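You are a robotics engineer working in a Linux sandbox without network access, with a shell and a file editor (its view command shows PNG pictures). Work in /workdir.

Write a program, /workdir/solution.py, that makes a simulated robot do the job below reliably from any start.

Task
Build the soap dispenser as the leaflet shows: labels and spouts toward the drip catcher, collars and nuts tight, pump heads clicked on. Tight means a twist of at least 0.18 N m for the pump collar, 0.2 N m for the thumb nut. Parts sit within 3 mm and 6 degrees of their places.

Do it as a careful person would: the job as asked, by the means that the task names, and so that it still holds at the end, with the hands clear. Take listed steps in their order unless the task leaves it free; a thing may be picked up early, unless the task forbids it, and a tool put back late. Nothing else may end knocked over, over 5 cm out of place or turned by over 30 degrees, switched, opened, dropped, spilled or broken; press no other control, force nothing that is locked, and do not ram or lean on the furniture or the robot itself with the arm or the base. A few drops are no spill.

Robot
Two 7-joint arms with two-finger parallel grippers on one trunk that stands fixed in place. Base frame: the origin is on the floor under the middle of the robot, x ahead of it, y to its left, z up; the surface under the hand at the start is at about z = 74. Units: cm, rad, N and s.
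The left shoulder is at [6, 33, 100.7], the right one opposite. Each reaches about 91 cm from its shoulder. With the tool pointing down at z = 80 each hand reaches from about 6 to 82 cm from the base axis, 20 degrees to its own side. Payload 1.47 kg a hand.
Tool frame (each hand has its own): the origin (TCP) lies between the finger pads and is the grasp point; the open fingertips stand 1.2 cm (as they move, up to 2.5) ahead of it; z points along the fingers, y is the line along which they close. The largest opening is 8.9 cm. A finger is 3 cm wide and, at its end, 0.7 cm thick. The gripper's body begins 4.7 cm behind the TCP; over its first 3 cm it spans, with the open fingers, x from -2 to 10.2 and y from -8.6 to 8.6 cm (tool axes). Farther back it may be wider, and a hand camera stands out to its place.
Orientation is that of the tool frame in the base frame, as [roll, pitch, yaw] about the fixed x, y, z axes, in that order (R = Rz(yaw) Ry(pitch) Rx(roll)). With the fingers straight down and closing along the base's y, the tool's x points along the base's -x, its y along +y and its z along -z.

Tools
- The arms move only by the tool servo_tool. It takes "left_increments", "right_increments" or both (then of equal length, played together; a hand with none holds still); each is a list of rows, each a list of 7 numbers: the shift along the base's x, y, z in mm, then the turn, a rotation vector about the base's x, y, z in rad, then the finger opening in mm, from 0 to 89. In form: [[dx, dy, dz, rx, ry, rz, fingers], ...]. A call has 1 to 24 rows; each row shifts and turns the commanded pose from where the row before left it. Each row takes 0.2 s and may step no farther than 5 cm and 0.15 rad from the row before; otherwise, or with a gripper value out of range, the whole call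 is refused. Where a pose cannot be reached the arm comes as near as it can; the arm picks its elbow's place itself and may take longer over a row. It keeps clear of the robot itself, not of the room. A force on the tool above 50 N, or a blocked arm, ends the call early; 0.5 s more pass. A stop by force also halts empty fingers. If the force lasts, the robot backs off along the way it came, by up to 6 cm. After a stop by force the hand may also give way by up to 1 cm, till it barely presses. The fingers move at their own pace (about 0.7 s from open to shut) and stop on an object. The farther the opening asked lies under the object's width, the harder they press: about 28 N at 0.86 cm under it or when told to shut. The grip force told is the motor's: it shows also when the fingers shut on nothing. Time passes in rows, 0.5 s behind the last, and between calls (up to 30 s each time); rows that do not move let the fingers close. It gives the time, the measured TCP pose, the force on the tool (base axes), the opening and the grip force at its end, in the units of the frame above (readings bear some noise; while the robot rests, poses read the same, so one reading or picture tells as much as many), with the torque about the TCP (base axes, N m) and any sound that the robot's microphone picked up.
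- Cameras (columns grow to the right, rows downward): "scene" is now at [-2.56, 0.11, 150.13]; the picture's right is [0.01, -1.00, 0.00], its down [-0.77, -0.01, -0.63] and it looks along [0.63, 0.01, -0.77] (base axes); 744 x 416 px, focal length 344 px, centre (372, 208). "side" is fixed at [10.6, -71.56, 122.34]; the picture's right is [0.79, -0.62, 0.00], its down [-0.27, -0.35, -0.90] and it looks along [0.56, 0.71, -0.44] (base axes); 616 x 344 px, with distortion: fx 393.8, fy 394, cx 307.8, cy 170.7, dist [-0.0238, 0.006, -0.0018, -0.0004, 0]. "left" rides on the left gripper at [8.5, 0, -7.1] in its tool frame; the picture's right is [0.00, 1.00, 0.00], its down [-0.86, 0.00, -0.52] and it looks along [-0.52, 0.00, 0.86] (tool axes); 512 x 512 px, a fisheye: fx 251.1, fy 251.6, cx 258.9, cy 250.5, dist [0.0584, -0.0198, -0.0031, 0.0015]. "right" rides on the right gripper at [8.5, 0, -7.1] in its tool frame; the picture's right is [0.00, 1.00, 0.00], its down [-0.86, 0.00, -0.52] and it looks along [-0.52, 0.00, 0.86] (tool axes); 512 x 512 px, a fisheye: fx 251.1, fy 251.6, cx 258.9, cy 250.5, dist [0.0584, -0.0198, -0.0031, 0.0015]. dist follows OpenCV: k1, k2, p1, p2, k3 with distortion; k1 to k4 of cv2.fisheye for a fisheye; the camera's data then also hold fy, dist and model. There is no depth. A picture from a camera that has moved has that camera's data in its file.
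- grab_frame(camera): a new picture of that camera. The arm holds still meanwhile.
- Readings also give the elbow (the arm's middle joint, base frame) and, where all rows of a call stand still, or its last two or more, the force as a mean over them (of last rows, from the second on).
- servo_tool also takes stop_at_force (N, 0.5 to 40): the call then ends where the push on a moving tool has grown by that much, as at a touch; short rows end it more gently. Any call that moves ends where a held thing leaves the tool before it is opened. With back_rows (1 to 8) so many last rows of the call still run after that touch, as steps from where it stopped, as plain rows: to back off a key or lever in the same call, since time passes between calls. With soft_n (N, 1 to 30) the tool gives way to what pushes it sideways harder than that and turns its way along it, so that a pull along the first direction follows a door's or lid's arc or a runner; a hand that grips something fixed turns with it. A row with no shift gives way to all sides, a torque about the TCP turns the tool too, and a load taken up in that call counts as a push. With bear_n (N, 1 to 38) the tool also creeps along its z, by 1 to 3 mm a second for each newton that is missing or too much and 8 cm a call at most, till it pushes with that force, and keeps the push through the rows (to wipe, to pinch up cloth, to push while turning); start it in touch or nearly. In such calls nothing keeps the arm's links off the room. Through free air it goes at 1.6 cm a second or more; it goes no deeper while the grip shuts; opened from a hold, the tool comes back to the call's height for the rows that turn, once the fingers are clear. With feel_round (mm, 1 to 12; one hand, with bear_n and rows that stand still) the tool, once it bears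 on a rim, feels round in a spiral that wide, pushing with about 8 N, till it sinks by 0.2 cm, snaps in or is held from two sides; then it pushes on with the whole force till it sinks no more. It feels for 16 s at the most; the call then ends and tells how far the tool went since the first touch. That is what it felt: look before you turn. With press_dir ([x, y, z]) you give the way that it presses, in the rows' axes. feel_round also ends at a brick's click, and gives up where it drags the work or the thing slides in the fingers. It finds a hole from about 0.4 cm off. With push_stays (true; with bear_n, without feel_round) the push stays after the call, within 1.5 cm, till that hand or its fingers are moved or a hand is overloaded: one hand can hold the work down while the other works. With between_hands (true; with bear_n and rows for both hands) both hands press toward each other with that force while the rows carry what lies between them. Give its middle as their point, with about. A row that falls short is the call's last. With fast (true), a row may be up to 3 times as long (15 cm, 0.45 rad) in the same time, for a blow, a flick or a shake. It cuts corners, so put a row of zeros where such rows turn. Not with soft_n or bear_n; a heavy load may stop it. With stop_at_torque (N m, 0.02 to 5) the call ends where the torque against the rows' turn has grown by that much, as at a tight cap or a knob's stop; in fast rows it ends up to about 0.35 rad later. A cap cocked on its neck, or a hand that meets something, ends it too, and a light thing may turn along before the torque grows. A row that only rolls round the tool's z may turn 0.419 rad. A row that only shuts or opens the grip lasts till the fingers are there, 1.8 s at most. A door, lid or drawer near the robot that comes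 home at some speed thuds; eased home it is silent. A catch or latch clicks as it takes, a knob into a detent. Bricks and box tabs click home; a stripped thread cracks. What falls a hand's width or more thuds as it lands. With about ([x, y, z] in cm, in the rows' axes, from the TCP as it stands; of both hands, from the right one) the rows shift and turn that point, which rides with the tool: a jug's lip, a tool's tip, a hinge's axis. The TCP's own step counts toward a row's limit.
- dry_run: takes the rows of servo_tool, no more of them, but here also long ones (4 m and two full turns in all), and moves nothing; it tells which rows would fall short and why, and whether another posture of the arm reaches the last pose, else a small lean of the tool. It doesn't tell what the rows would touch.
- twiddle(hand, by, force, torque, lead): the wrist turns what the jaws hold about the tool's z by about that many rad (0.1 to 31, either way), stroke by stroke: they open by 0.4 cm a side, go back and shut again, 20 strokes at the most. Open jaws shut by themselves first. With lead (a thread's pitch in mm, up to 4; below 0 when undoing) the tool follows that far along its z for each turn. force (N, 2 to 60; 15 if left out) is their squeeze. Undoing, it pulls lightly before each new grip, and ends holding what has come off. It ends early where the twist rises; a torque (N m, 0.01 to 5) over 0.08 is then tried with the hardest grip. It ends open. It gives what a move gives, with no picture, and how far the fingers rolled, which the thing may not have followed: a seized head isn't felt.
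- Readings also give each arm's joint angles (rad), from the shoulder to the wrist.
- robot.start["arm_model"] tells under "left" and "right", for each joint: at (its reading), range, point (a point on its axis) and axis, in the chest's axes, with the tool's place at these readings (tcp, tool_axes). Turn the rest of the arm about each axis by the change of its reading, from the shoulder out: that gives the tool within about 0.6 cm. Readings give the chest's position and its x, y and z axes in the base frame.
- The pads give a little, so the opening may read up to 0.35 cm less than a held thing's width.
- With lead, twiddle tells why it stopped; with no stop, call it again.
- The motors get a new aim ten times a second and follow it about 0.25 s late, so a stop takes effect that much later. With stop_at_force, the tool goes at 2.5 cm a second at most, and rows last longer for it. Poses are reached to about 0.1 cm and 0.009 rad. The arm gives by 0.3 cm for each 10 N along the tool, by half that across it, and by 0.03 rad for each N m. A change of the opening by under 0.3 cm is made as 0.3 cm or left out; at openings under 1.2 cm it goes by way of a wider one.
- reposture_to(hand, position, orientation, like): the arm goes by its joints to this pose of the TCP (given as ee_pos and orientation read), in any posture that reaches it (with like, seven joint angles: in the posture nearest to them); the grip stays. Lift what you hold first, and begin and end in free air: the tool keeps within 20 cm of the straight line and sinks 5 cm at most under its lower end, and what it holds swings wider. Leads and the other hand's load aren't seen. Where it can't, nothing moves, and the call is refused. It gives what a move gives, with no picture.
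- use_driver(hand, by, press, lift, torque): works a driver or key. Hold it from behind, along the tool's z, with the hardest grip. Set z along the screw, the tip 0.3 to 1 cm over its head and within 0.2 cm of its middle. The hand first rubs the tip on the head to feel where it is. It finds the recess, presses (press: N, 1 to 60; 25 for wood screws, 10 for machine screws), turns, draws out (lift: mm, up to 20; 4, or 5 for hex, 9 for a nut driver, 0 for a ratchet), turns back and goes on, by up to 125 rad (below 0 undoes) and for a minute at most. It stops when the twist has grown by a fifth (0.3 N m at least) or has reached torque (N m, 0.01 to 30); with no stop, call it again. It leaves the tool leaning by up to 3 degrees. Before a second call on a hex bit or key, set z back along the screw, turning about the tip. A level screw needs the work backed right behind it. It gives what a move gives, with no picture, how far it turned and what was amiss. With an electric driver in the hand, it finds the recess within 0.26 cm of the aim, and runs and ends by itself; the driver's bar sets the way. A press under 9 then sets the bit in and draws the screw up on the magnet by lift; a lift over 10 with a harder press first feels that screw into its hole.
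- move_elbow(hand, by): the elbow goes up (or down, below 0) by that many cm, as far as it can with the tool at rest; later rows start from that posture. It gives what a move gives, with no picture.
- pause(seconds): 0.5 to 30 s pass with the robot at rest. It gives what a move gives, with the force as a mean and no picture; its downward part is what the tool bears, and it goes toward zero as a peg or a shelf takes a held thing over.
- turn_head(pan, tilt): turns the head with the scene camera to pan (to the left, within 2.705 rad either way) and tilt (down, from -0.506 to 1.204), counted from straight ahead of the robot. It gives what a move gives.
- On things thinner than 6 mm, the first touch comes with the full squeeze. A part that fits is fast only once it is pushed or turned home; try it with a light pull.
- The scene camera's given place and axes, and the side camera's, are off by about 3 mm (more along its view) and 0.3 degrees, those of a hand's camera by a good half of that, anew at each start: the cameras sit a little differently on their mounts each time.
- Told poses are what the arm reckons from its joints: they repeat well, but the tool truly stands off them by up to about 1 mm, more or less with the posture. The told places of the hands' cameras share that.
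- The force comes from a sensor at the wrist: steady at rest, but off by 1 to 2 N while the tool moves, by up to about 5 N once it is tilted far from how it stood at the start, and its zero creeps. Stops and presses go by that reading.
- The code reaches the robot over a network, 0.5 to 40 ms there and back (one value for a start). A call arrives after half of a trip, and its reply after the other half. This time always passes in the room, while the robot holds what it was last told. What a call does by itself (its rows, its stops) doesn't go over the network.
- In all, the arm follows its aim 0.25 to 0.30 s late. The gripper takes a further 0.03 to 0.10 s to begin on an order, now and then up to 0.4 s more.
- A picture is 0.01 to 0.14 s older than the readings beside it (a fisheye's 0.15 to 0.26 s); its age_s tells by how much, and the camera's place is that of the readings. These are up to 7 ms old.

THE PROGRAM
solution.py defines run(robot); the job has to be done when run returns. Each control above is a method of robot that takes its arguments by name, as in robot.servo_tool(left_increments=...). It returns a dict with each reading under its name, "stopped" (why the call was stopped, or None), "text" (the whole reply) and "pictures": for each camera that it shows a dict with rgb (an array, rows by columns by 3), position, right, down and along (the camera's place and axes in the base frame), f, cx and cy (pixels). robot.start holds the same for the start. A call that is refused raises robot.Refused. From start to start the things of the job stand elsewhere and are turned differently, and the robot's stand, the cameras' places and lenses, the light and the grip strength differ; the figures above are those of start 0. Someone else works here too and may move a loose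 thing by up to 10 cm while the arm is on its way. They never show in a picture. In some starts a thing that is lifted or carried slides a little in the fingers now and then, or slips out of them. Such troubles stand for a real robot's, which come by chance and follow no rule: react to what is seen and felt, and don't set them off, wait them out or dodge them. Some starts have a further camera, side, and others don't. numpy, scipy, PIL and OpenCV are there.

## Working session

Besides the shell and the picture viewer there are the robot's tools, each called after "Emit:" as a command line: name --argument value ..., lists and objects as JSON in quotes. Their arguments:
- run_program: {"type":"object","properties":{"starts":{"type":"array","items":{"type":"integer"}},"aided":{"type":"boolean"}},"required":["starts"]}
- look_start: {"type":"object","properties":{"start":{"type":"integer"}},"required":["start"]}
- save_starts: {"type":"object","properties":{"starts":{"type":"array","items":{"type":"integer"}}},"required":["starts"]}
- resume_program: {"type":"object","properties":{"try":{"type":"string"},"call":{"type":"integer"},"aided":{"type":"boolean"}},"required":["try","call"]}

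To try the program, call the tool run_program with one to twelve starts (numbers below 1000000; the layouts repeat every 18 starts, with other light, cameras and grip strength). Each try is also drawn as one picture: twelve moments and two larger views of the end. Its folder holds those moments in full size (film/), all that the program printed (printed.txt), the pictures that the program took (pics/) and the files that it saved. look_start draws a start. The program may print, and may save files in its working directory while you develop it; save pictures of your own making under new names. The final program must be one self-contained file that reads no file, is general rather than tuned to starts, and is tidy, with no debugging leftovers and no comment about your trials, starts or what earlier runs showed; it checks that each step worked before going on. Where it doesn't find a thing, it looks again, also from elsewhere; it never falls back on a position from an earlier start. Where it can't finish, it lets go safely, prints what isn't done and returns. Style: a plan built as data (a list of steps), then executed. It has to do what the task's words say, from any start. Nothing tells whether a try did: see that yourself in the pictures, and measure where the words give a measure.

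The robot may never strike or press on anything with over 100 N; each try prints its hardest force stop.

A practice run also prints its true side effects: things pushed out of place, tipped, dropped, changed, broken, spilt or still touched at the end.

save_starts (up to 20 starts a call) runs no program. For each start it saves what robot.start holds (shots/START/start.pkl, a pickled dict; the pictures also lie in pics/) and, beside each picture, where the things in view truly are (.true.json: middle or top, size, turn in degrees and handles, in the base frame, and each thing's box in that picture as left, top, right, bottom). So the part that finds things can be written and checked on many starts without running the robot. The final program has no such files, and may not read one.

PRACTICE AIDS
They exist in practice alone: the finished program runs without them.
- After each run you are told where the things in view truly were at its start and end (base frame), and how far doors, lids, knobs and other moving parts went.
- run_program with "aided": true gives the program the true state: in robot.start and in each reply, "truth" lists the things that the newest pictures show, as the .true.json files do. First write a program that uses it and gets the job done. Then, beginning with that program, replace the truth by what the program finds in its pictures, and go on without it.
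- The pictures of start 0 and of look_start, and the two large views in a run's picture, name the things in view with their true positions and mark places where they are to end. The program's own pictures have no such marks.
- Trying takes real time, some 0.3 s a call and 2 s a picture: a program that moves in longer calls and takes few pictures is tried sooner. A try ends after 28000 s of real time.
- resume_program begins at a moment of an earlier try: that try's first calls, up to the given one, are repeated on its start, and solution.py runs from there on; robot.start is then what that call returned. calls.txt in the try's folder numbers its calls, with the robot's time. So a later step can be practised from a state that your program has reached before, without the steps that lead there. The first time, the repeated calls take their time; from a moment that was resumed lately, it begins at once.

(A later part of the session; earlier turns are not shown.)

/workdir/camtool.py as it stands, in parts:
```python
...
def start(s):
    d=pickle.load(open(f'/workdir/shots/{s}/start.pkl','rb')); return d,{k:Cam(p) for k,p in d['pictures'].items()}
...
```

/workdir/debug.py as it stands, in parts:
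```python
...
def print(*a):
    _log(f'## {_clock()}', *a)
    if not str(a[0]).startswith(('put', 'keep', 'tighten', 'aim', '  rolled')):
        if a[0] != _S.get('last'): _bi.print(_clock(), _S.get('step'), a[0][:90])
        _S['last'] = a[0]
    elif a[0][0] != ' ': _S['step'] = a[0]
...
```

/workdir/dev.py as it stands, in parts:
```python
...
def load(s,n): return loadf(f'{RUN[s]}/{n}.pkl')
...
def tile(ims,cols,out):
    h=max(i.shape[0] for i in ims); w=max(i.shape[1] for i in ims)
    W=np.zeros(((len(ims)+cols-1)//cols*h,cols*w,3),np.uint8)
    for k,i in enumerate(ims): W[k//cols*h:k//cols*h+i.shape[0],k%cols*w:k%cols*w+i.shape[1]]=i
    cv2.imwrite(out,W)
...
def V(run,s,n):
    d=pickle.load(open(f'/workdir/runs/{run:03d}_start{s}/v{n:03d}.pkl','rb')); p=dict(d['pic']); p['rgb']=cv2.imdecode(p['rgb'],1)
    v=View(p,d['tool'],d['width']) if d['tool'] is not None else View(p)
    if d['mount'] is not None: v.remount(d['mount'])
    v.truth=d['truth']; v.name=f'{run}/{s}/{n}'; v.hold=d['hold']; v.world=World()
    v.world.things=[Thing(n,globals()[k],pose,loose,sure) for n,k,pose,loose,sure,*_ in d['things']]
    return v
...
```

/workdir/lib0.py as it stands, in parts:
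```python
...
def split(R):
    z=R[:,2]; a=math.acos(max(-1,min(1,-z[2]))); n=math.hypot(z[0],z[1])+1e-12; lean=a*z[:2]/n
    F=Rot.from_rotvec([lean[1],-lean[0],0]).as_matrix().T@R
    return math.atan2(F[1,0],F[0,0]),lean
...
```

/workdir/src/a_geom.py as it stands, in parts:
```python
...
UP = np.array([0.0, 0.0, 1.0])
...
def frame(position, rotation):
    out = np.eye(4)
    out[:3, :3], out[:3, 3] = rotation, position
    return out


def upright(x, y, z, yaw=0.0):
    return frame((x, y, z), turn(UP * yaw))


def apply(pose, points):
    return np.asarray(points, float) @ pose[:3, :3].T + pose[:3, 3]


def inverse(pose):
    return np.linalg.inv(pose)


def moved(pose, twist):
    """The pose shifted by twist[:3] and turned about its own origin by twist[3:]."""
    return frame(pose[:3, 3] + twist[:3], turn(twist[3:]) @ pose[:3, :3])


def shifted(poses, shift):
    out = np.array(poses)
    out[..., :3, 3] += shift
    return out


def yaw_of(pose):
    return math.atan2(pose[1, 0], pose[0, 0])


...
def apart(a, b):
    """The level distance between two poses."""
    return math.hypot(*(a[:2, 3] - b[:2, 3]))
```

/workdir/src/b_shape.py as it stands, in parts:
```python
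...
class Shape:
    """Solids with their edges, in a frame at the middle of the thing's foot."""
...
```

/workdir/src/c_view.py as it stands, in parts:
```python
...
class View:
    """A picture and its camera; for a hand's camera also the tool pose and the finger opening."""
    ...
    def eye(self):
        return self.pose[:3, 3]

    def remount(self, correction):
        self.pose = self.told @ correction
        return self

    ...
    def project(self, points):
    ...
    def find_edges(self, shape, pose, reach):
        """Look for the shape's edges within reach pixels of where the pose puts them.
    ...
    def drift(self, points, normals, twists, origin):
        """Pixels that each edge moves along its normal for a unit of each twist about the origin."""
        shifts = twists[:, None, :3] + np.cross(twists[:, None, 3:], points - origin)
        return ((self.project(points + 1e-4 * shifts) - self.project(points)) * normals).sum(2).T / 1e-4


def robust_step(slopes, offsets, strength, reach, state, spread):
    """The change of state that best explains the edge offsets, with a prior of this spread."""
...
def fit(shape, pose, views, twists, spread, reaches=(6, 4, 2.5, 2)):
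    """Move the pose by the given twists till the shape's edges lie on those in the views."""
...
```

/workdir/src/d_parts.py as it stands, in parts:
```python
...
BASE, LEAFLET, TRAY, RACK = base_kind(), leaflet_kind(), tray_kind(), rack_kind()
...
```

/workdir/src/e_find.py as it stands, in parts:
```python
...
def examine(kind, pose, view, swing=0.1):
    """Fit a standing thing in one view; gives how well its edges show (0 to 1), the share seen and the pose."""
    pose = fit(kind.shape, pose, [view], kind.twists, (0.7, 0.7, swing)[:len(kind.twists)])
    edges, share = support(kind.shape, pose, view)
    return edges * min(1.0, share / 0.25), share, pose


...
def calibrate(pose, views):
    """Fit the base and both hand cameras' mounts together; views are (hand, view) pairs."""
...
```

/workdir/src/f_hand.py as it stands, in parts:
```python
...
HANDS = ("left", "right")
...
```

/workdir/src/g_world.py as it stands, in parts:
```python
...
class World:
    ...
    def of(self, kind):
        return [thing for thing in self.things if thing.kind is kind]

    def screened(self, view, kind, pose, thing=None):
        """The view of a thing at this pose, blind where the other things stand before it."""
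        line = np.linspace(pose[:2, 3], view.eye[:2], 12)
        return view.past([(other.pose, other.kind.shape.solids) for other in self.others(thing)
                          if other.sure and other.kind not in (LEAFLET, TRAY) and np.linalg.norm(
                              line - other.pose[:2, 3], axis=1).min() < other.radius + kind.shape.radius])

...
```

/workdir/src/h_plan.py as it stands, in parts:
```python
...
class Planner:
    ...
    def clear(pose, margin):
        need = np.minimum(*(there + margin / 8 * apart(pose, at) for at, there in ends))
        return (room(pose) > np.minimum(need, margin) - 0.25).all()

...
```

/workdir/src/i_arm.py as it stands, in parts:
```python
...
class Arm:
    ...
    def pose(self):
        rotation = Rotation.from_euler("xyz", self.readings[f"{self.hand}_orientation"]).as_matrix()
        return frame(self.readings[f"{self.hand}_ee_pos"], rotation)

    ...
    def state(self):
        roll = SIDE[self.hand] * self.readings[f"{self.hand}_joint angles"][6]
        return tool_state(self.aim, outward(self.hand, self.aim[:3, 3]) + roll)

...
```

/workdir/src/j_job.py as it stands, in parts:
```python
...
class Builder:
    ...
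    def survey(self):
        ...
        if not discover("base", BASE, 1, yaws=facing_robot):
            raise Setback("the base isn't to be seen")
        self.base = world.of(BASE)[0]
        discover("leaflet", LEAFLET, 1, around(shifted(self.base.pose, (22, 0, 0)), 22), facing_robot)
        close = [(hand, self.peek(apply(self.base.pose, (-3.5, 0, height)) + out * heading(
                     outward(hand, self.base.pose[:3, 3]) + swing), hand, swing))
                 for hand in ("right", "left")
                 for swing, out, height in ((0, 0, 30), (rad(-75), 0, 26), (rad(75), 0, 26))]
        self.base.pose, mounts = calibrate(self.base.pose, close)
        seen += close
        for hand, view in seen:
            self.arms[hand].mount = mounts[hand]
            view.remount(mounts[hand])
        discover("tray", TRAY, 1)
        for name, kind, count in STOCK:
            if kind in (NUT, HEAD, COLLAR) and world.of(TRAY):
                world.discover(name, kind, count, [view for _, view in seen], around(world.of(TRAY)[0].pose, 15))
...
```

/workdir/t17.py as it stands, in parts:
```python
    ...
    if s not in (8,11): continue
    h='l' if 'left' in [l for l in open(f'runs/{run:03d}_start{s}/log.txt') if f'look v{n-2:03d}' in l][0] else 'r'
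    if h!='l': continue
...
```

View /workdir/v/a.png

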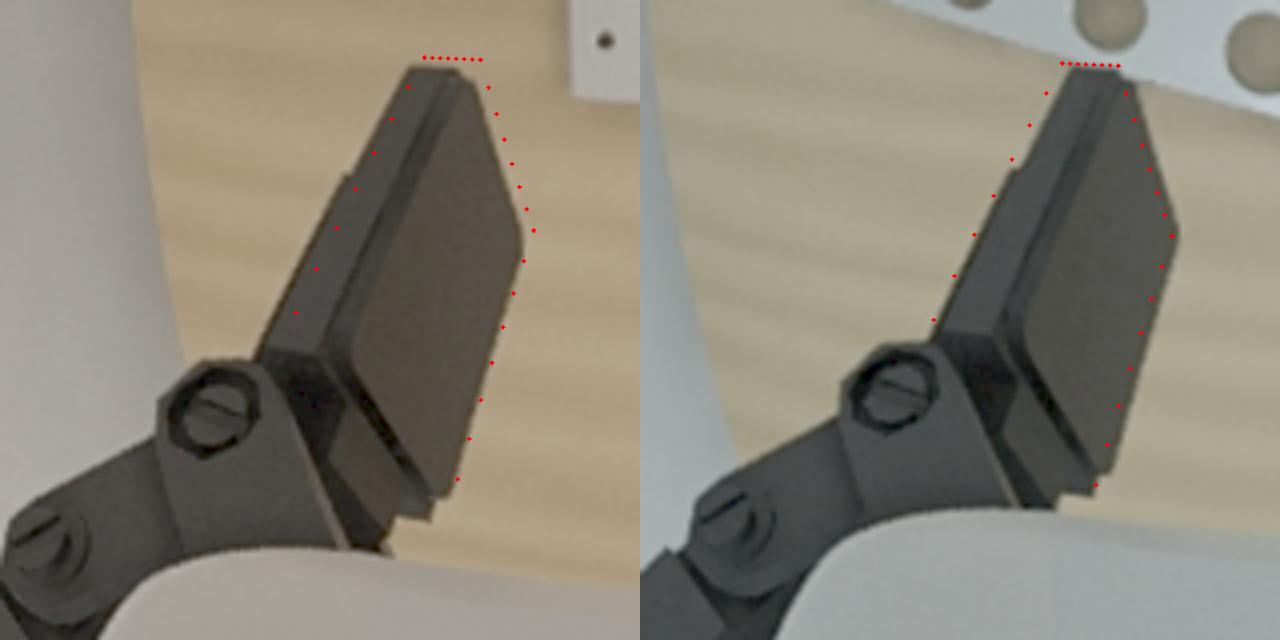

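```bash
cd /workdir && cat > t21.py <<'E'
from dev import *
def start_views():
    for d in sorted(glob.glob('shots/*/start.pkl')):
        s=pickle.load(open(d,'rb'))
        for h in HANDS:
            p=s['pictures'][h]; tool=frame(s[h+'_ee_pos'],Rotation.from_euler('xyz',s[h+'_orientation']).as_matrix())
            v=View(p,tool,s[h+'_grip_width']); v.clear[:]=1; v.w=s[h+'_grip_width']; v.name=d+h; yield v
def model(p):
    zt1,xf,zt2,yo1,yo2=p; y=4.44
    L=[((1.0,y,zt1),(-1.0,y,zt1),6),((-xf,y,0.6),(-xf,y,-1.8),6),((1.45,5.0,zt2),(1.45,4.75,zt2),2),((1.45,yo1,-0.1),(1.45,yo1,0.9),3),((1.45,yo2,-2.1),(1.45,yo2,-0.8),4)]
    rows=[];ids=[]
    for s in (1,-1):
        for i,(a,b,n) in enumerate(L):
            a,b=np.array(a)*(1,s,1),np.array(b)*(1,s,1); d=(b-a)/np.linalg.norm(b-a)
            rows+=[(*q,*d,SG*s) for q in np.linspace(a,b,n)]; ids+=[i]*n
    return Shape((),(np.array(rows),),opaque=False),np.array(ids)
SG=int(sys.argv[1]) if len(sys.argv)>1 else 1
def own(v,shape):
    st=np.zeros(6); sp=np.array([.15,.15,.25,.003,.003,.003])
    for reach in (10,6,3,2):
        v.remount(moved(np.eye(4),st)); pts,nr,off,s=v.find_edges(shape,v.tool,reach)
        sl=-v.drift(pts,nr,np.kron(np.eye(2),v.pose[:3,:3].T),v.eye)
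        st+=robust_step(sl,off,s,reach,st,sp)
    v.remount(moved(np.eye(4),st)); return st,v.find_edges(shape,v.tool,2)
if __name__=='__main__':
    VS=list(start_views()); print(len(VS),set(v.w for v in VS))
    p=np.array([1.1,1.4,1.15,5.1,5.25])
    for it in range(6):
        shape,ids=model(p); R=[own(v,shape) for v in VS]; S=np.array([r[0] for r in R])
        # offsets of the mean-zero mount
        m=S.mean(0); J=[];O=[];W=[]
        for v,(st,(pts,nr,off,s)) in zip(VS,R):
            sl=-v.drift(pts,nr,np.kron(np.eye(2),v.pose[:3,:3].T),v.eye)
            cols=[]
            for k in range(len(p)):
                q=p.copy(); q[k]+=0.01; P2=apply(v.tool,model(q)[0].rims[0][:,:3]); cols.append(((v.project(P2)-v.project(pts))*nr).sum(1)/0.01)
            J.append(np.array(cols).T); O.append(off+sl@m); W.append(s/(1+(off/.5)**2)**2)
        J,O,W=map(np.concatenate,(J,O,W)); dp=np.linalg.solve((J.T*W)@J,(J.T*W)@O); p+=dp
        offs=np.array([r[1][2] for r in R]); ss=np.array([r[1][3] for r in R])
        print(p,'mean',m*[1,1,1,1e3,1e3,1e3],'sd',S.std(0)*[1,1,1,1e3,1e3,1e3],'strength',ss.mean().round(2),'res',np.sqrt((ss*offs**2).sum()/ss.sum()).round(2))
    print(np.median(offs,0)); print(ss.mean(0)); print(np.sort((ss*np.exp(-.5*(offs/.9)**2)).mean(1)))
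E
python t21.py 1; python t21.py -1
```

```text
76 {8.87, 8.88, 8.9, 8.89}
[1.106 1.395 1.15  5.106 5.246] mean [-0.005 -0.    -0.007 -0.006 -0.019  0.022] sd [0.085 0.07  0.093 0.233 0.369 0.211] strength 0.45 res 1.07
[1.107 1.383 1.156 5.117 5.248] mean [-0.004  0.004  0.    -0.02  -0.011  0.024] sd [0.085 0.071 0.1   0.236 0.372 0.212] strength 0.45 res 1.05
[1.111 1.372 1.161 5.123 5.246] mean [-0.006  0.002 -0.005 -0.017 -0.022  0.022] sd [0.084 0.072 0.098 0.238 0.37  0.21 ] strength 0.45 res 1.04
[1.12  1.357 1.167 5.125 5.243] mean [-0.008  0.002 -0.01  -0.017 -0.032  0.028] sd [0.087 0.072 0.098 0.246 0.386 0.216] strength 0.46 res 1.02
[1.121 1.327 1.176 5.131 5.246] mean [-0.005  0.006  0.001 -0.02  -0.018  0.021] sd [0.083 0.074 0.101 0.253 0.371 0.203] strength 0.46 res 1.0
[1.123 1.292 1.182 5.135 5.248] mean [-0.005  0.004 -0.001 -0.013 -0.017  0.017] sd [0.086 0.075 0.099 0.261 0.38  0.211] strength 0.46 res 0.94
[-0.133 -0.169 -0.136 -0.117 -0.071 -0.285  1.199  1.336  1.044  1.117  1.179  1.173 -0.261 -0.417 -0.109  0.044  0.076 -0.138  0.     0.073  0.204 -0.191 -0.035  0.092 -0.033  0.254 -0.019 -1.521
 -1.614 -1.526 -1.438 -1.478 -1.374 -0.146 -0.321  0.11   0.033 -0.256  0.095 -0.017 -0.12  -0.342]
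[0.326 0.376 0.354 0.325 0.311 0.277 0.277 0.254 0.398 0.378 0.341 0.345 0.437 0.351 0.532 0.347 0.278 0.93  0.881 0.866 0.798 0.354 0.365 0.406 0.387 0.362 0.313 0.387 0.399 0.388 0.351 0.365 0.37
 0.376 0.235 0.539 0.586 0.397 0.891 0.885 0.874 0.724]
[0.048 0.095 0.149 0.158 0.16  0.166 0.169 0.19  0.194 0.201 0.208 0.234 0.242 0.242 0.242 0.246 0.252 0.253 0.255 0.256 0.256 0.261 0.261 0.262 0.276 0.276 0.28  0.287 0.287 0.294 0.301 0.302 0.302
 0.302 0.306 0.312 0.318 0.323 0.325 0.334 0.334 0.335 0.337 0.337 0.34  0.342 0.345 0.346 0.348 0.35  0.358 0.36  0.362 0.364 0.369 0.378 0.378 0.386 0.388 0.391 0.396 0.4   0.401 0.451 0.452 0.462
 0.467 0.47  0.524 0.53  0.547 0.559 0.564 0.656 0.748 0.763]
76 {8.87, 8.88, 8.9, 8.89}
[1.083 1.333 1.22  5.168 5.305] mean [ 0.007  0.049  0.05  -0.166  0.038 -0.008] sd [0.095 0.077 0.147 0.338 0.471 0.256] strength 0.83 res 0.99
[1.086 1.313 1.261 5.207 5.328] mean [ 0.006  0.026  0.013 -0.101  0.037 -0.007] sd [0.093 0.074 0.148 0.32  0.446 0.279] strength 0.87 res 0.97
[1.088 1.312 1.282 5.231 5.339] mean [ 0.006  0.014  0.006 -0.06   0.038 -0.01 ] sd [0.095 0.077 0.155 0.322 0.448 0.269] strength 0.9 res 0.92
[1.089 1.323 1.291 5.244 5.345] mean [ 0.005  0.007  0.004 -0.029  0.04  -0.003] sd [0.096 0.08  0.156 0.329 0.454 0.265] strength 0.91 res 0.84
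[1.089 1.341 1.293 5.254 5.35 ] mean [ 0.005  0.004  0.003 -0.012  0.04   0.001] sd [0.097 0.083 0.159 0.336 0.462 0.266] strength 0.91 res 0.76
[1.09  1.364 1.288 5.262 5.355] mean [0.005 0.001 0.002 0.006 0.04  0.01 ] sd [0.099 0.088 0.16  0.352 0.471 0.254] strength 0.92 res 0.65
[-0.023 -0.076  0.021 -0.096  0.049 -0.028 -0.397 -0.544 -0.455 -0.499 -0.557 -0.562  1.102  1.386 -0.299 -0.213 -0.294 -0.222 -0.171 -0.092 -0.067  0.051  0.049 -0.02  -0.003  0.001 -0.054  0.344
  0.386  0.409  0.566  0.492  0.515 -1.208 -1.288  0.25   0.292  0.155  0.153  0.085  0.069  0.008]
[0.766 0.82  0.859 0.96  0.964 0.982 0.981 0.971 0.963 0.937 0.985 0.974 0.84  0.85  0.876 0.755 0.723 0.985 0.991 0.998 0.947 0.837 0.793 0.853 0.907 0.939 0.944 0.969 0.933 0.937 0.935 0.942 0.953
 0.88  0.87  0.958 0.932 0.894 0.998 0.989 0.998 0.977]
[0.598 0.63  0.635 0.667 0.672 0.675 0.675 0.679 0.69  0.691 0.695 0.702 0.71  0.711 0.713 0.72  0.722 0.723 0.724 0.73  0.732 0.736 0.74  0.744 0.745 0.746 0.755 0.76  0.76  0.765 0.767 0.77  0.77
 0.771 0.773 0.773 0.779 0.779 0.781 0.782 0.784 0.785 0.787 0.788 0.788 0.789 0.79  0.794 0.797 0.8   0.803 0.804 0.805 0.808 0.809 0.81  0.813 0.816 0.818 0.819 0.821 0.821 0.821 0.823 0.829 0.84
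 0.843 0.847 0.849 0.857 0.858 0.873 0.885 0.885 0.899 0.91 ]
```

```bash
cd /workdir && sed -i 's/p=np.array(\[1.1,1.4,1.15,5.1,5.25\])/p=np.array([1.09,1.42,1.2,5.26,5.35])/; s/for it in range(6)/for it in range(14)/' t21.py && python t21.py -1
```

```text
76 {8.87, 8.88, 8.9, 8.89}
[1.092 1.399 1.212 5.273 5.361] mean [ 0.005  0.012  0.009 -0.044  0.038 -0.005] sd [0.102 0.1   0.169 0.421 0.517 0.314] strength 0.92 res 0.35
[1.094 1.396 1.208 5.274 5.361] mean [ 0.005 -0.     0.     0.006  0.039 -0.007] sd [0.102 0.101 0.17  0.426 0.52  0.32 ] strength 0.92 res 0.35
[1.095 1.395 1.205 5.274 5.36 ] mean [ 0.005 -0.     0.     0.007  0.038 -0.011] sd [0.102 0.101 0.171 0.427 0.522 0.323] strength 0.92 res 0.33
[1.095 1.395 1.203 5.274 5.361] mean [ 0.005 -0.     0.     0.007  0.037 -0.014] sd [0.102 0.101 0.17  0.427 0.521 0.327] strength 0.92 res 0.34
[1.095 1.395 1.202 5.274 5.36 ] mean [ 0.005 -0.     0.     0.006  0.038 -0.011] sd [0.102 0.101 0.17  0.425 0.52  0.332] strength 0.92 res 0.34
[1.095 1.395 1.201 5.274 5.361] mean [ 0.005 -0.    -0.     0.005  0.038 -0.013] sd [0.102 0.101 0.171 0.424 0.52  0.333] strength 0.92 res 0.34
[1.095 1.395 1.201 5.274 5.361] mean [ 0.005  0.    -0.     0.004  0.038 -0.011] sd [0.102 0.101 0.17  0.424 0.52  0.331] strength 0.92 res 0.33
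[1.095 1.395 1.2   5.274 5.361] mean [ 0.005 -0.    -0.     0.005  0.038 -0.01 ] sd [0.102 0.101 0.171 0.424 0.521 0.329] strength 0.92 res 0.34
[1.095 1.395 1.2   5.274 5.361] mean [ 0.005  0.    -0.     0.005  0.038 -0.009] sd [0.102 0.101 0.17  0.424 0.52  0.332] strength 0.92 res 0.34
[1.095 1.395 1.2   5.274 5.36 ] mean [ 0.005 -0.    -0.     0.005  0.038 -0.01 ] sd [0.102 0.101 0.17  0.424 0.521 0.331] strength 0.92 res 0.34
[1.095 1.395 1.199 5.274 5.361] mean [ 0.005  0.    -0.     0.004  0.038 -0.01 ] sd [0.102 0.101 0.17  0.424 0.52  0.331] strength 0.92 res 0.34
[1.096 1.395 1.2   5.274 5.361] mean [ 0.005  0.    -0.     0.004  0.038 -0.01 ] sd [0.102 0.101 0.17  0.424 0.52  0.332] strength 0.92 res 0.34
[1.095 1.395 1.2   5.274 5.361] mean [ 0.005  0.    -0.     0.004  0.038 -0.01 ] sd [0.102 0.101 0.17  0.423 0.52  0.33 ] strength 0.92 res 0.34
[1.095 1.395 1.2   5.274 5.361] mean [ 0.005  0.    -0.     0.004  0.038 -0.011] sd [0.102 0.101 0.17  0.425 0.521 0.331] strength 0.92 res 0.34
[-0.018 -0.059  0.069 -0.041  0.054  0.03   0.028 -0.063  0.01  -0.016 -0.021 -0.032  0.025  0.009  0.028  0.008 -0.05  -0.097 -0.037  0.014  0.026  0.022  0.004 -0.043 -0.007  0.002 -0.017 -0.114
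 -0.013 -0.099  0.005 -0.028  0.029  0.047 -0.017 -0.012  0.041 -0.114  0.038 -0.022 -0.035 -0.089]
[0.771 0.829 0.876 0.957 0.965 0.976 0.979 0.975 0.969 0.958 0.97  0.978 0.906 0.842 0.89  0.777 0.727 0.979 0.99  0.997 0.946 0.855 0.798 0.842 0.912 0.941 0.942 0.97  0.943 0.946 0.93  0.946 0.954
 0.921 0.878 0.971 0.926 0.921 0.993 0.99  0.997 0.973]
[0.646 0.718 0.772 0.79  0.791 0.792 0.801 0.805 0.812 0.814 0.817 0.82  0.827 0.828 0.828 0.832 0.835 0.838 0.841 0.846 0.848 0.848 0.848 0.851 0.852 0.852 0.855 0.859 0.862 0.863 0.869 0.869 0.87
 0.871 0.872 0.874 0.88  0.88  0.885 0.885 0.887 0.888 0.89  0.902 0.902 0.903 0.903 0.903 0.904 0.905 0.907 0.908 0.915 0.915 0.916 0.916 0.923 0.924 0.934 0.937 0.937 0.938 0.939 0.942 0.943 0.944
 0.944 0.948 0.95  0.956 0.958 0.96  0.964 0.966 0.969 0.971]
```

```bash
cd /workdir && cat > t22.py <<'E'
from dev import *
import re
def finger_shape():
    L=[((1.0,4.44,1.095),(-1.0,4.44,1.095),6),((-1.395,4.44,0.6),(-1.395,4.44,-1.8),6),((1.45,5.0,1.2),(1.45,4.75,1.2),2),((1.45,5.274,-0.1),(1.45,5.274,0.9),3),((1.45,5.361,-2.1),(1.45,5.361,-0.8),4)]
    rows=[]
    for s in (1,-1):
        for a,b,n in L:
            a,b=np.array(a)*(1,s,1),np.array(b)*(1,s,1); d=(b-a)/np.linalg.norm(b-a); rows+=[(*q,*d,-s) for q in np.linspace(a,b,n)]
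    return Shape((),(np.array(rows),),opaque=False)
FING=finger_shape()
def bare(v):
    t=copy.copy(v); t.clear=np.ones_like(v.clear); return t
def cal2(pose,views,base=True,fk=0.06):
    twists=BASE.twists; spread=np.r_[3,3,0.1,np.tile([.1,.1,.2]+[.003]*3,2),np.full(3*len(views),fk)]; state=np.zeros(len(spread)); mounts={"left":slice(3,9),"right":slice(9,15)}
    for reach in (10,6,4,3,2,2):
        now,rows=moved(pose,state[:3]@twists),[]
        for i,(hand,view) in enumerate(views):
            m,own=mounts[hand],slice(15+3*i,18+3*i); view.remount(moved(np.eye(4),state[m])); cam=np.kron(np.eye(2),view.pose[:3,:3].T)
            p,n,*e=bare(view).find_edges(FING,view.tool,reach); sl=np.zeros((len(p),len(state))); sl[:,m]=-view.drift(p,n,cam,view.eye); rows.append((sl,*e))
            if reach<10 and base:
                p,n,*e=view.find_edges(BASE.shape,shifted(now,state[own]),reach); sl=np.zeros((len(p),len(state))); sl[:,m]=-view.drift(p,n,cam,view.eye)
                sl[:,:3]=view.drift(p,n,twists,now[:3,3]); sl[:,own]=view.drift(p,n,np.eye(6)[:3],0); rows.append((sl,*e))
        state+=robust_step(*map(np.concatenate,zip(*rows)),reach,state,spread)
    return moved(pose,state[:3]@twists),{h:moved(np.eye(4),state[a]) for h,a in mounts.items()}
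def hands(run,s): return {int(n):h for n,h in re.findall(r'look v(\d+) (\w+)',open(f'runs/{run:03d}_start{s}/log.txt').read())}
if __name__=='__main__':
  ALL={k:[] for k in ('old','fing','joint')}
  for s in range(12):
    H=hands(17,s); txt=open(f'runs/017_start{s}/log.txt').read(); last=int(re.findall(r'look v(\d+)',txt[:txt.index('calibrate')])[-1])
    close=[(H[n],V(17,s,n)) for n in range(last-5,last+1)]; p0=close[0][1].world.of(BASE)[0].pose
    T=upright(5*round(p0[0,3]/5),5*round(p0[1,3]/5),74)
    M={'old':calibrate(p0,close)[1],'fing':cal2(p0,close,False)[1]}; pj,M['joint']=cal2(p0,close)
    print(s,(pj-T)[:2,3],*[f"\n   {k} "+' '.join(str(np.r_[m[h][:3,3],Rotation.from_matrix(m[h][:3,:3]).as_rotvec()*1e3].round(2)) for h in HANDS) for k,m in M.items()])
    for n in range(last+1,min(max(H),last+60)):
        if H[n]=='scene': continue
        v=V(17,s,n); b=v.world.of(BASE)[0]
        if np.linalg.norm(v.eye[:2]-T[:2,3])>22 or v.eye[2]>101: continue
        out={}
        for k in M:
            v.remount(M[k][H[n]]); m,sh,p=examine(BASE,T,v.world.screened(v,BASE,T,b),0.02); out[k]=(m,sh,p)
        if min(o[0] for o in out.values())>.6 and min(o[1] for o in out.values())>.4:
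            for k in M: ALL[k].append([s,*(out[k][2]-T)[:2,3],math.degrees(yaw_of(out[k][2])),out[k][0]])
  for k,a in ALL.items():
    a=np.array(a); print(k,len(a),'mean',a.mean(0)[1:],'sd',a.std(0)[1:],'p95',np.percentile(np.hypot(a[:,1],a[:,2]),[50,90,97,100]))
E
time python t22.py
```

```text
0 [-0.042  0.022] 
   old [-0.06  0.04  0.08 -0.01  0.31 -0.89] [ 0.03  0.01  0.19  0.03  0.93 -0.57] 
   fing [-0.05 -0.05  0.15  0.58 -0.46  0.17] [ 0.04 -0.    0.24  0.2   0.33 -0.44] 
   joint [-0.06 -0.02  0.08 -1.23  0.03 -0.47] [ 0.04  0.01  0.22  0.39  0.66 -0.52]
1 [0.024 0.068] 
   old [ 0.03 -0.04 -0.14  1.92  0.76  1.01] [ 0.05  0.03  0.02  0.04  0.32 -0.11] 
   fing [ 0.04 -0.06 -0.04  0.55  0.48 -0.14] [ 0.04  0.02  0.1  -0.03  0.29 -0.54] 
   joint [ 0.04 -0.03 -0.11  1.9   0.76  0.94] [ 0.04  0.05  0.05  0.81  0.75 -0.42]
2 [-0.067 -0.018] 
   old [ 0.04  0.04 -0.02  0.38 -0.01  0.49] [-0.11  0.01 -0.21  1.27 -0.79 -1.58] 
   fing [ 0.02 -0.07  0.07  0.72  0.36  0.25] [-0.04 -0.09 -0.12  0.72 -0.54 -0.04] 
   joint [ 0.02 -0.   -0.06 -1.14  0.54  0.88] [-0.06 -0.01 -0.22  0.77 -1.87 -2.17]
3 [ 0.012 -0.006] 
   old [ 0.02  0.19 -0.22 -0.5   0.17 -0.12] [ 0.    0.04 -0.12  0.08  0.08  0.51] 
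   fing [ 0.06  0.03 -0.13 -0.46  0.66 -0.12] [ 0.03 -0.08  0.    0.73  0.18 -0.44] 
   joint [ 0.05  0.13 -0.3  -2.53 -0.29 -1.  ] [ 0.03 -0.   -0.12 -1.02 -0.12 -0.57]
4 [-0.006 -0.021] 
   old [ 0.01  0.16 -0.34  0.69  0.88 -0.64] [-0.01 -0.02 -0.1   1.56 -0.42 -0.09] 
   fing [ 0.08  0.08 -0.25 -0.92  0.83 -0.43] [-0.07 -0.08 -0.02  0.71 -0.92 -0.1 ] 
   joint [ 0.08  0.13 -0.35 -0.12 -0.19 -2.15] [-0.05 -0.04 -0.12  0.6   0.12  0.62]
5 [-0.09   0.126] 
   old [-0.04  0.02  0.2  -0.55 -1.22  1.18] [ 0.04 -0.01 -0.14  0.31  0.79 -0.59] 
   fing [-0.05 -0.06  0.33  0.84 -0.48  0.29] [ 0.07 -0.03 -0.08  0.26  0.81  0.04] 
   joint [-0.04  0.03  0.19 -0.5  -1.07  1.07] [ 0.05 -0.01 -0.14  0.08  0.58 -1.41]
6 [-0.07  -0.001] 
   old [-0.09 -0.19 -0.1   1.88 -0.54  0.05] [-0.02  0.2  -0.13 -1.    0.2   0.11] 
   fing [-0.09 -0.2  -0.04  1.75 -0.89  0.62] [-0.01  0.13  0.01 -1.16 -0.13 -0.14] 
   joint [-0.09 -0.19 -0.08  1.68 -0.35  0.61] [-0.    0.19 -0.09 -1.06 -0.31  0.12]
7 [0.088 0.066] 
   old [ 0.    0.02 -0.12 -0.01  0.57 -0.05] [-0.02  0.09 -0.19  0.4   0.29 -2.33] 
   fing [-0.04 -0.07 -0.08  0.55 -0.36  0.04] [-0.    0.11 -0.14 -1.15 -0.05 -0.08] 
   joint [-0.04 -0.04 -0.13 -1.83  0.62  1.66] [-0.02  0.14 -0.19  1.11  0.27 -1.9 ]
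8 [0.101 0.055] 
   old [ 0.08  0.05 -0.41  2.03  1.5   0.07] [ 0.09  0.15 -0.36  0.29  0.58 -0.75] 
   fing [ 0.04 -0.11 -0.47  0.54  0.56  0.34] [ 0.11  0.08 -0.36 -1.    1.21 -0.65] 
   joint [ 0.02 -0.04 -0.61  0.06  1.71  1.55] [ 0.12  0.09 -0.38 -0.69  0.14 -1.93]
9 [-0.107  0.068] 
   old [-0.    0.18  0.01 -1.51  0.32 -0.55] [ 0.05 -0.06 -0.21  0.58  2.83 -1.73] 
   fing [ 0.01  0.07  0.08 -0.57  0.32  0.14] [ 0.06 -0.05 -0.05  0.44  0.43 -0.56] 
   joint [ 0.    0.12 -0.   -3.45  0.11 -1.17] [ 0.06 -0.   -0.15  0.87  1.36 -0.86]
10 [0.04  0.027] 
   old [ 0.09  0.04  0.14 -0.24  1.72  1.33] [ 0.04  0.23 -0.22 -1.39  0.82 -1.47] 
   fing [ 0.04  0.    0.23  0.19  0.61 -0.05] [ 0.07  0.1  -0.16 -1.05  0.76 -0.53] 
   joint [0.04 0.04 0.16 0.1  2.54 2.68] [ 0.06  0.14 -0.24 -3.57  0.51 -1.76]
11 [0.134 0.076] 
   old [ 0.03 -0.    0.09 -0.96  0.44  1.92] [-0.    0.    0.15  0.32  0.79 -2.73] 
   fing [ 0.1   0.02  0.29  0.1   1.18 -0.11] [0.02 0.01 0.22 0.05 0.19 0.17] 
   joint [ 0.1   0.04  0.25 -0.78  2.05  2.38] [-0.01  0.02  0.18  1.58 -0.28 -3.47]
old 84 mean [ 0.017  0.062 -0.002  0.792] sd [0.1   0.094 0.134 0.074] p95 [0.105 0.247 0.36  0.409]
fing 84 mean [0.048 0.058 0.008 0.771] sd [0.077 0.095 0.143 0.081] p95 [0.109 0.242 0.303 0.327]
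joint 84 mean [ 0.006  0.056 -0.012  0.806] sd [0.078 0.074 0.105 0.075] p95 [0.095 0.178 0.235 0.271]
real	0m56.217s
user	0m59.560s
sys	0m0.699s
```

```bash
cd /workdir && cat pins.py | head -40; cat > t23.py <<'E'
from t22 import *
def cal3(pose,views,fk=0.06,dz=0.1,rot=.003):
    twists=BASE.twists; spread=np.r_[3,3,0.1,np.tile([.1,.1,.2]+[rot]*3+[dz],2),np.full(3*len(views),fk)]; state=np.zeros(len(spread)); mounts={"left":slice(3,9),"right":slice(10,16)}
    for reach in (10,6,4,3,2,2):
        now,rows=moved(pose,state[:3]@twists),[]
        for i,(hand,view) in enumerate(views):
            m,own=mounts[hand],slice(17+3*i,20+3*i); view.remount(moved(np.eye(4),state[m])); cam=np.kron(np.eye(2),view.pose[:3,:3].T)
            p,n,*e=bare(view).find_edges(FING,view.tool,reach); sl=np.zeros((len(p),len(state))); sl[:,m]=-view.drift(p,n,cam,view.eye); rows.append((sl,*e))
            if reach<10:
                p,n,*e=view.find_edges(BASE.shape,shifted(now,state[own]+state[m.stop]*UP),reach); sl=np.zeros((len(p),len(state))); sl[:,m]=-view.drift(p,n,cam,view.eye)
                sl[:,:3]=view.drift(p,n,twists,now[:3,3]); sl[:,own]=view.drift(p,n,np.eye(6)[:3],0); sl[:,m.stop]=sl[:,own][:,2]; rows.append((sl,*e))
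        state+=robust_step(*map(np.concatenate,zip(*rows)),reach,state,spread)
    return {h:(moved(np.eye(4),state[a]),state[a.stop]) for h,a in mounts.items()}
def setm(v,m):
    v.remount(m[0]); v.pose=shifted(v.pose,-m[1]*UP); return v
if __name__=='__main__':
  ALL={}
  for run,s in [(17,s) for s in range(12)]+[(16,s) for s in range(1,9)]:
    H=hands(run,s); txt=open(f'runs/{run:03d}_start{s}/log.txt').read(); last=int(re.findall(r'look v(\d+)',txt[:txt.index('calibrate')])[-1])
    close=[(H[n],V(run,s,n)) for n in range(last-5,last+1)]; p0=close[0][1].world.of(BASE)[0].pose
    T=upright(5*round(p0[0,3]/5),5*round(p0[1,3]/5),74); z=lambda M:{h:(m,0) for h,m in M.items()}
    M={'old':z(calibrate(p0,close)[1]),'fing':z(cal2(p0,close,False)[1]),'joint':z(cal2(p0,close)[1]),'dz':cal3(p0,close)}
    M['fing-.1']={h:(m,-.1) for h,(m,_) in M['fing'].items()}
    print(run,s,[round(M['dz'][h][1],2) for h in HANDS],flush=True)
    prev=None
    for n in range(last+1,max(H)):
        d=pickle.load(open(f'runs/{run:03d}_start{s}/v{n:03d}.pkl','rb')); hold=d['hold']; new=hold and not prev; prev=hold
        if not new or not any(w in hold[0] for w in ('catcher','shampoo','condit','wash','bar','nut')): continue
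        g,v=V(run,s,n-1),V(run,s,n); at=v.tool@hold[1]
        if apart(at,T)>20 or apart(at,g.tool)<3: continue
        th=min((t for t in g.world.things if t.name==hold[0]),key=lambda t:apart(t.pose,g.tool@hold[1])); b=v.world.of(BASE)[0]
        tr=[t for t in v.truth if hold[0].split()[-1] in t['name'] and math.hypot(*(np.array(t['centre'][:2])-at[:2,3]))<1]
        if not tr: continue
        row={}
        for k in M:
            setm(g,M[k][H[n]]); setm(v,M[k][H[n]]); m,sh,p=examine(th.kind,g.tool@hold[1],g.world.screened(g,th.kind,th.pose,th),0.01)
            for t in v.world.things:
                if t.name==hold[0] and apart(t.pose,th.pose)<.5: t.pose=at
            seat=fit(BASE.shape,T,[v.world.screened(v,BASE,T,b)],BASE.twists,(.15,.15,.004))
            e=(v.tool@inverse(g.tool)@p)[:2,3]-tr[0]['centre'][:2]-(seat@inverse(T)@at-at)[:2,3]; row[k]=e
            ALL.setdefault(k,[]).append([run,s,n,*e,['catcher','shampoo','condit','wash','bar','nut'].index([w for w in ('catcher','shampoo','condit','wash','bar','nut') if w in hold[0]][0])])
  pickle.dump(ALL,open('t23.pkl','wb'))
  for k,a in ALL.items():
    a=np.array(a); print(k,len(a),'mean',a.mean(0)[3:5],'pct',np.percentile(np.hypot(a[:,3],a[:,4]),[50,75,90,97,100]))
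    for i in range(6): c=a[a[:,5]==i]; print('    ',i,len(c),c[:,3:5].mean(0),np.percentile(np.hypot(c[:,3],c[:,4]),[50,90,100]))
E
time python t23.py
```

```text
from dev import *
KEY={'shampoo':'shampoo','conditioner':'conditioner','body wash':'body','lock bar':'bar','drip catcher':'catcher','pump tube':'tube','thumb nut':'nut','pump head':'head','pump collar':'collar'}
def picks(run):
    """(start, name, n of the grip view, n of first carry view)"""
    out=[]
    for d in sorted(glob.glob(f'runs/{run:03d}_start*')):
        s=int(d.split('start')[1]); prev=None
        for f in sorted(glob.glob(d+'/v*.pkl')):
            D=pickle.load(open(f,'rb'))
            if D['hold'] and not prev['hold']: out.append((run,s,D['hold'][0],int(f[-7:-4])-1))
            prev=D
    return out
def true_of(v,name,pose):
    T=[tpose(t) for t in v.truth if KEY[name] in t['name']]
    return min(T,key=lambda p:apart(p,pose)) if T else None
def err(kind,p,t):
    d=(p-t)[:3,3]@t[:3,:3]
    return np.array([d[0],d[1],math.degrees(wrap(yaw_of(p)-yaw_of(t),kind.period)) if kind.period else 0])
def thing_of(v,name): return min([t for t in v.world.things if t.name==name],key=lambda t:apart(t.pose,v.tool))
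if __name__=='__main__':
    R={}
    for run,s,name,n in picks(int(sys.argv[1])):
        vs=[V(run,s,k) for k in (n-2,n-1,n)]; th=thing_of(vs[2],name); pose=thing_of(vs[0],name).pose; row=[]
        for v,sw in zip(vs,(.1,.01,.01)):
            t=thing_of(v,name); t.pose=pose; m,sh,pose=v.world.check(t,v,sw); tr=true_of(v,name,pose)
            row.append(np.r_[err(th.kind,pose,tr),m] if tr is not None else np.full(4,np.nan))
        R.setdefault(name,[]).append(row); r=np.array(row)
        if np.nanmax(np.abs(r[:,:2]))>.22 or np.nanmax(np.abs(r[:,2]))>1.8: print(run,s,n,name,' | '.join(' '.join(f'{x:5.2f}' for x in q) for q in r))
    for k,r in R.items(): print(k,len(r),'rms',np.sqrt(np.nanmean(np.array(r)[...,:3]**2,0)).round(2).tolist(),'mark',np.nanmin(np.array(r)[...,3],0).round(2))
17 0 [np.float64(-0.1), np.float64(-0.03)]
17 1 [np.float64(-0.09), np.float64(-0.04)]
17 2 [np.float64(-0.14), np.float64(-0.1)]
17 3 [np.float64(-0.16), np.float64(-0.06)]
17 4 [np.float64(-0.12), np.float64(-0.1)]
17 5 [np.float64(-0.12), np.float64(-0.04)]
17 6 [np.float64(-0.04), np.float64(-0.13)]
17 7 [np.float64(-0.08), np.float64(-0.09)]
17 8 [np.float64(-0.13), np.float64(-0.08)]
17 9 [np.float64(-0.09), np.float64(-0.09)]
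17 10 [np.float64(-0.09), np.float64(-0.1)]
17 11 [np.float64(-0.08), np.float64(-0.03)]
16 1 [np.float64(-0.09), np.float64(-0.06)]
16 2 [np.float64(-0.13), np.float64(-0.11)]
16 3 [np.float64(-0.17), np.float64(-0.09)]
16 4 [np.float64(-0.13), np.float64(-0.09)]
16 5 [np.float64(-0.11), np.float64(-0.06)]
16 6 [np.float64(-0.04), np.float64(-0.12)]
16 7 [np.float64(-0.08), np.float64(-0.09)]
16 8 [np.float64(-0.13), np.float64(-0.08)]
old 88 mean [-0.    0.01] pct [0.079 0.122 0.175 0.298 0.338]
     0 21 [ 0.017 -0.044] [0.064 0.134 0.161]
     1 18 [0.019 0.035] [0.087 0.141 0.183]
     2 15 [-0.     0.004] [0.1   0.168 0.211]
     3 15 [0.007 0.008] [0.083 0.136 0.179]
     4 10 [-0.06   0.146] [0.137 0.33  0.338]
     5 9 [-0.026 -0.054] [0.057 0.161 0.185]
fing 88 mean [ 0.023 -0.011] pct [0.095 0.144 0.168 0.197 0.233]
     0 21 [ 0.035 -0.026] [0.068 0.133 0.191]
     1 18 [ 0.037 -0.022] [0.11  0.157 0.179]
     2 15 [ 0.024 -0.015] [0.11  0.212 0.233]
     3 15 [ 0.062 -0.001] [0.086 0.165 0.183]
     4 10 [-0.092  0.008] [0.15  0.176 0.182]
     5 9 [0.033 0.009] [0.056 0.132 0.148]
joint 88 mean [0.011 0.005] pct [0.072 0.108 0.152 0.184 0.236]
     0 21 [ 0.023 -0.041] [0.067 0.111 0.149]
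     1 18 [0.014 0.031] [0.081 0.125 0.169]
     2 15 [0.008 0.006] [0.092 0.176 0.178]
     3 15 [0.035 0.015] [0.065 0.137 0.151]
     4 10 [-0.029  0.089] [0.109 0.209 0.236]
     5 9 [-0.009 -0.05 ] [0.072 0.14  0.155]
dz 88 mean [0.007 0.007] pct [0.072 0.116 0.162 0.217 0.276]
     0 21 [ 0.018 -0.042] [0.061 0.115 0.147]
     1 18 [0.011 0.033] [0.08  0.148 0.177]
     2 15 [0.004 0.007] [0.096 0.168 0.18 ]
     3 15 [0.021 0.015] [0.059 0.133 0.194]
     4 10 [-0.029  0.114] [0.114 0.238 0.276]
     5 9 [-0.011 -0.057] [0.062 0.139 0.159]
fing-.1 88 mean [ 0.004 -0.002] pct [0.081 0.119 0.167 0.194 0.218]
     0 21 [ 0.016 -0.043] [0.065 0.136 0.154]
     1 18 [0.018 0.022] [0.083 0.14  0.218]
     2 15 [0. 0.] [0.099 0.173 0.177]
     3 15 [0.016 0.005] [0.074 0.14  0.218]
     4 10 [-0.056  0.07 ] [0.132 0.194 0.196]
     5 9 [-0.003 -0.05 ] [0.088 0.121 0.122]
real	1m31.259s
user	1m31.570s
sys	0m0.759s
```

```bash
cd /workdir && cat > t24.py <<'E'
from t23 import *
WORDS=('catcher','shampoo','condit','wash','bar','nut')
def cases():
  out=[]
  for run,s in [(17,s) for s in range(12)]+[(16,s) for s in range(1,9)]:
    H=hands(run,s); txt=open(f'runs/{run:03d}_start{s}/log.txt').read(); last=int(re.findall(r'look v(\d+)',txt[:txt.index('calibrate')])[-1])
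    close=[(H[n],V(run,s,n)) for n in range(last-5,last+1)]; p0=close[0][1].world.of(BASE)[0].pose
    T=upright(5*round(p0[0,3]/5),5*round(p0[1,3]/5),74); z=lambda M:{h:(m,0) for h,m in M.items()}
    M={'fing':z(cal2(p0,close,False)[1]),'joint':z(cal2(p0,close)[1]),'dz':cal3(p0,close)}
    M['fing-.1']={h:(m,-.1) for h,(m,_) in M['fing'].items()}
    prev=None
    for n in range(last+1,max(H)):
        d=pickle.load(open(f'runs/{run:03d}_start{s}/v{n:03d}.pkl','rb')); hold=d['hold']; new=hold and not prev; prev=hold
        if not new or not any(w in hold[0] for w in WORDS): continue
        g,v=V(run,s,n-1),V(run,s,n); at=v.tool@hold[1]
        if apart(at,T)>20 or apart(at,g.tool)<3: continue
        tr=[t for t in v.truth if hold[0].split()[-1] in t['name'] and math.hypot(*(np.array(t['centre'][:2])-at[:2,3]))<1]
        if tr: out.append((run,s,n,T,{k:M[k][H[n]] for k in M},tr[0]))
  return out
if not os.path.exists('t24.pkl'): pickle.dump(cases(),open('t24.pkl','wb'))
ALL={}; TW=np.eye(6)
for run,s,n,T,M,tr in pickle.load(open('t24.pkl','rb')):
    g,v=V(run,s,n-1),V(run,s,n); hold=v.hold; at=v.tool@hold[1]; th=min((t for t in g.world.things if t.name==hold[0]),key=lambda t:apart(t.pose,g.tool@hold[1])); b=v.world.of(BASE)[0]
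    for t in v.world.things:
        if t.name==hold[0] and apart(t.pose,th.pose)<.5: t.pose=at
    for k in M:
      setm(g,M[k]); setm(v,M[k])
      P={hz:fit(th.kind.shape,g.tool@hold[1],[g.world.screened(g,th.kind,th.pose,th)],TW[[0,1,2,5]],(.7,.7,hz,.01 if th.kind.period else 1e-6)) for hz in (1e-4,.08)}
      S={sz:fit(BASE.shape,T,[v.world.screened(v,BASE,T,b)],TW[[0,1,2,5]],(.15,.15,sz,.004)) for sz in (1e-4,.08)}
      for hz,sz in product(P,S):
        e=(v.tool@inverse(g.tool)@P[hz])[:2,3]-tr['centre'][:2]-(S[sz]@inverse(T)@at-at)[:2,3]
        ALL.setdefault((k,hz,sz),[]).append([[w in hold[0] for w in WORDS].index(True),*e])
for k,a in ALL.items():
    a=np.array(a); d=np.hypot(a[:,1],a[:,2]); print(k,'pct',np.percentile(d,[50,75,90,97,100]),'by part rms',np.array([np.sqrt((d[a[:,0]==i]**2).mean()) for i in range(6)]))
E
time python t24.py
```

```text
('fing', 0.0001, 0.0001) pct [0.095 0.144 0.168 0.197 0.233] by part rms [0.091 0.111 0.133 0.108 0.148 0.083]
('fing', 0.0001, 0.08) pct [0.088 0.145 0.168 0.197 0.235] by part rms [0.079 0.112 0.136 0.11  0.145 0.083]
('fing', 0.08, 0.0001) pct [0.082 0.132 0.164 0.196 0.206] by part rms [0.09  0.1   0.124 0.103 0.142 0.082]
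('fing', 0.08, 0.08) pct [0.08  0.136 0.166 0.196 0.208] by part rms [0.079 0.101 0.127 0.105 0.139 0.081]
('joint', 0.0001, 0.0001) pct [0.072 0.108 0.152 0.184 0.237] by part rms [0.08  0.093 0.115 0.083 0.136 0.087]
('joint', 0.0001, 0.08) pct [0.078 0.108 0.153 0.186 0.237] by part rms [0.083 0.094 0.116 0.083 0.136 0.087]
('joint', 0.08, 0.0001) pct [0.073 0.105 0.146 0.176 0.192] by part rms [0.08  0.091 0.113 0.092 0.095 0.083]
('joint', 0.08, 0.08) pct [0.075 0.103 0.147 0.177 0.193] by part rms [0.082 0.092 0.114 0.092 0.094 0.083]
('dz', 0.0001, 0.0001) pct [0.072 0.116 0.162 0.217 0.276] by part rms [0.077 0.098 0.114 0.087 0.16  0.091]
('dz', 0.0001, 0.08) pct [0.075 0.116 0.162 0.216 0.276] by part rms [0.081 0.099 0.114 0.088 0.16  0.09 ]
('dz', 0.08, 0.0001) pct [0.07  0.114 0.149 0.172 0.209] by part rms [0.078 0.095 0.112 0.097 0.104 0.086]
('dz', 0.08, 0.08) pct [0.074 0.114 0.149 0.172 0.21 ] by part rms [0.081 0.096 0.112 0.097 0.103 0.085]
('fing-.1', 0.0001, 0.0001) pct [0.081 0.119 0.167 0.195 0.218] by part rms [0.078 0.1   0.122 0.1   0.137 0.091]
('fing-.1', 0.0001, 0.08) pct [0.083 0.119 0.169 0.195 0.219] by part rms [0.08  0.101 0.123 0.1   0.137 0.09 ]
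('fing-.1', 0.08, 0.0001) pct [0.081 0.114 0.153 0.188 0.225] by part rms [0.079 0.098 0.115 0.112 0.113 0.087]
('fing-.1', 0.08, 0.08) pct [0.081 0.114 0.154 0.188 0.226] by part rms [0.08  0.099 0.116 0.112 0.112 0.087]
real	1m57.264s
user	1m52.124s
sys	0m1.138s
```

```bash
cd /workdir && cat > slips.py <<'E'
import glob,re,sys
for run in sys.argv[1:]:
  for d in sorted(glob.glob(f'runs/{int(run):03d}_start*'),key=lambda d:int(d.split('start')[1])):
    L=open(d+'/log.txt').read().split('\n'); n=0; ev=[]; last=None; t=0; lastpin=None
    for i,l in enumerate(L):
        m=re.match(r'\[\d+\] ([\d.]+) ',l)
        if m: t=float(m.group(1))
        if l.startswith('   plan'): pl=True
        m=re.match(r'   pin (.*?) (True|False)',l)
        if m:
            lastpin=m.group(1)
            if 'again: it has been moved' in ''.join(L[i:i+2]) or 'things have moved' in ''.join(L[i:i+4]): ev.append(f'move#{n+1}:{lastpin}')
        if 'held' in l[:8] and last!='h': n+=1; last='h'
        if l.startswith('   pin'): last='p'
        if 'SLID' in l: ev.append(f'slide#{n}:{lastpin}')
        if 'again: it slipped' in l: n+=1; ev.append(f'SLIP#{n}:{lastpin}@{t:.0f}')
    print(run,d.split('start')[1],'lifts',n,*ev)
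E
python slips.py 14 15 16 17
```

```text
14 0 lifts 1 slide#1:drip catcher
14 1 lifts 2 slide#1:drip catcher move#2:shampoo
14 2 lifts 1 slide#1:drip catcher move#2:shampoo move#2:shampoo move#2:shampoo move#2:shampoo move#2:shampoo move#2:shampoo move#2:shampoo move#2:shampoo
14 4 lifts 2 slide#1:drip catcher
15 0 lifts 9 slide#1:drip catcher slide#3:conditioner slide#4:body wash slide#8:pump collar
15 2 lifts 0
15 4 lifts 10 slide#1:drip catcher slide#4:conditioner slide#10:conditioner
16 1 lifts 4 slide#1:drip catcher slide#2:shampoo
16 2 lifts 15 SLIP#1:drip catcher@126 slide#2:drip catcher slide#3:shampoo slide#3:shampoo slide#3:shampoo slide#3:shampoo slide#4:shampoo slide#4:shampoo slide#4:shampoo slide#4:shampoo slide#6:conditioner slide#6:conditioner
16 3 lifts 3 move#1:drip catcher slide#1:drip catcher slide#2:shampoo slide#2:shampoo slide#2:shampoo slide#2:shampoo slide#2:shampoo SLIP#3:shampoo@356
16 4 lifts 5 slide#1:drip catcher slide#3:conditioner slide#4:body wash slide#4:body wash slide#4:body wash slide#4:body wash
16 5 lifts 2 slide#1:drip catcher
16 6 lifts 5 slide#1:drip catcher slide#3:shampoo slide#4:conditioner
16 7 lifts 12 slide#1:drip catcher slide#2:shampoo move#4:body wash slide#4:body wash SLIP#11:lock bar@521
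16 8 lifts 2 slide#1:drip catcher move#2:shampoo move#2:shampoo
17 0 lifts 1 slide#1:drip catcher
17 1 lifts 17 slide#1:drip catcher slide#6:pump tube
17 2 lifts 5 slide#1:drip catcher SLIP#3:conditioner@193
17 3 lifts 17 SLIP#11:lock bar@742
17 4 lifts 10 slide#1:drip catcher move#8:pump collar
17 5 lifts 1 move#1:drip catcher
17 6 lifts 3
17 7 lifts 1 slide#1:drip catcher
17 8 lifts 15 slide#1:drip catcher
17 9 lifts 16 slide#1:drip catcher
17 10 lifts 16 slide#1:drip catcher
17 11 lifts 7 move#5:body wash
```

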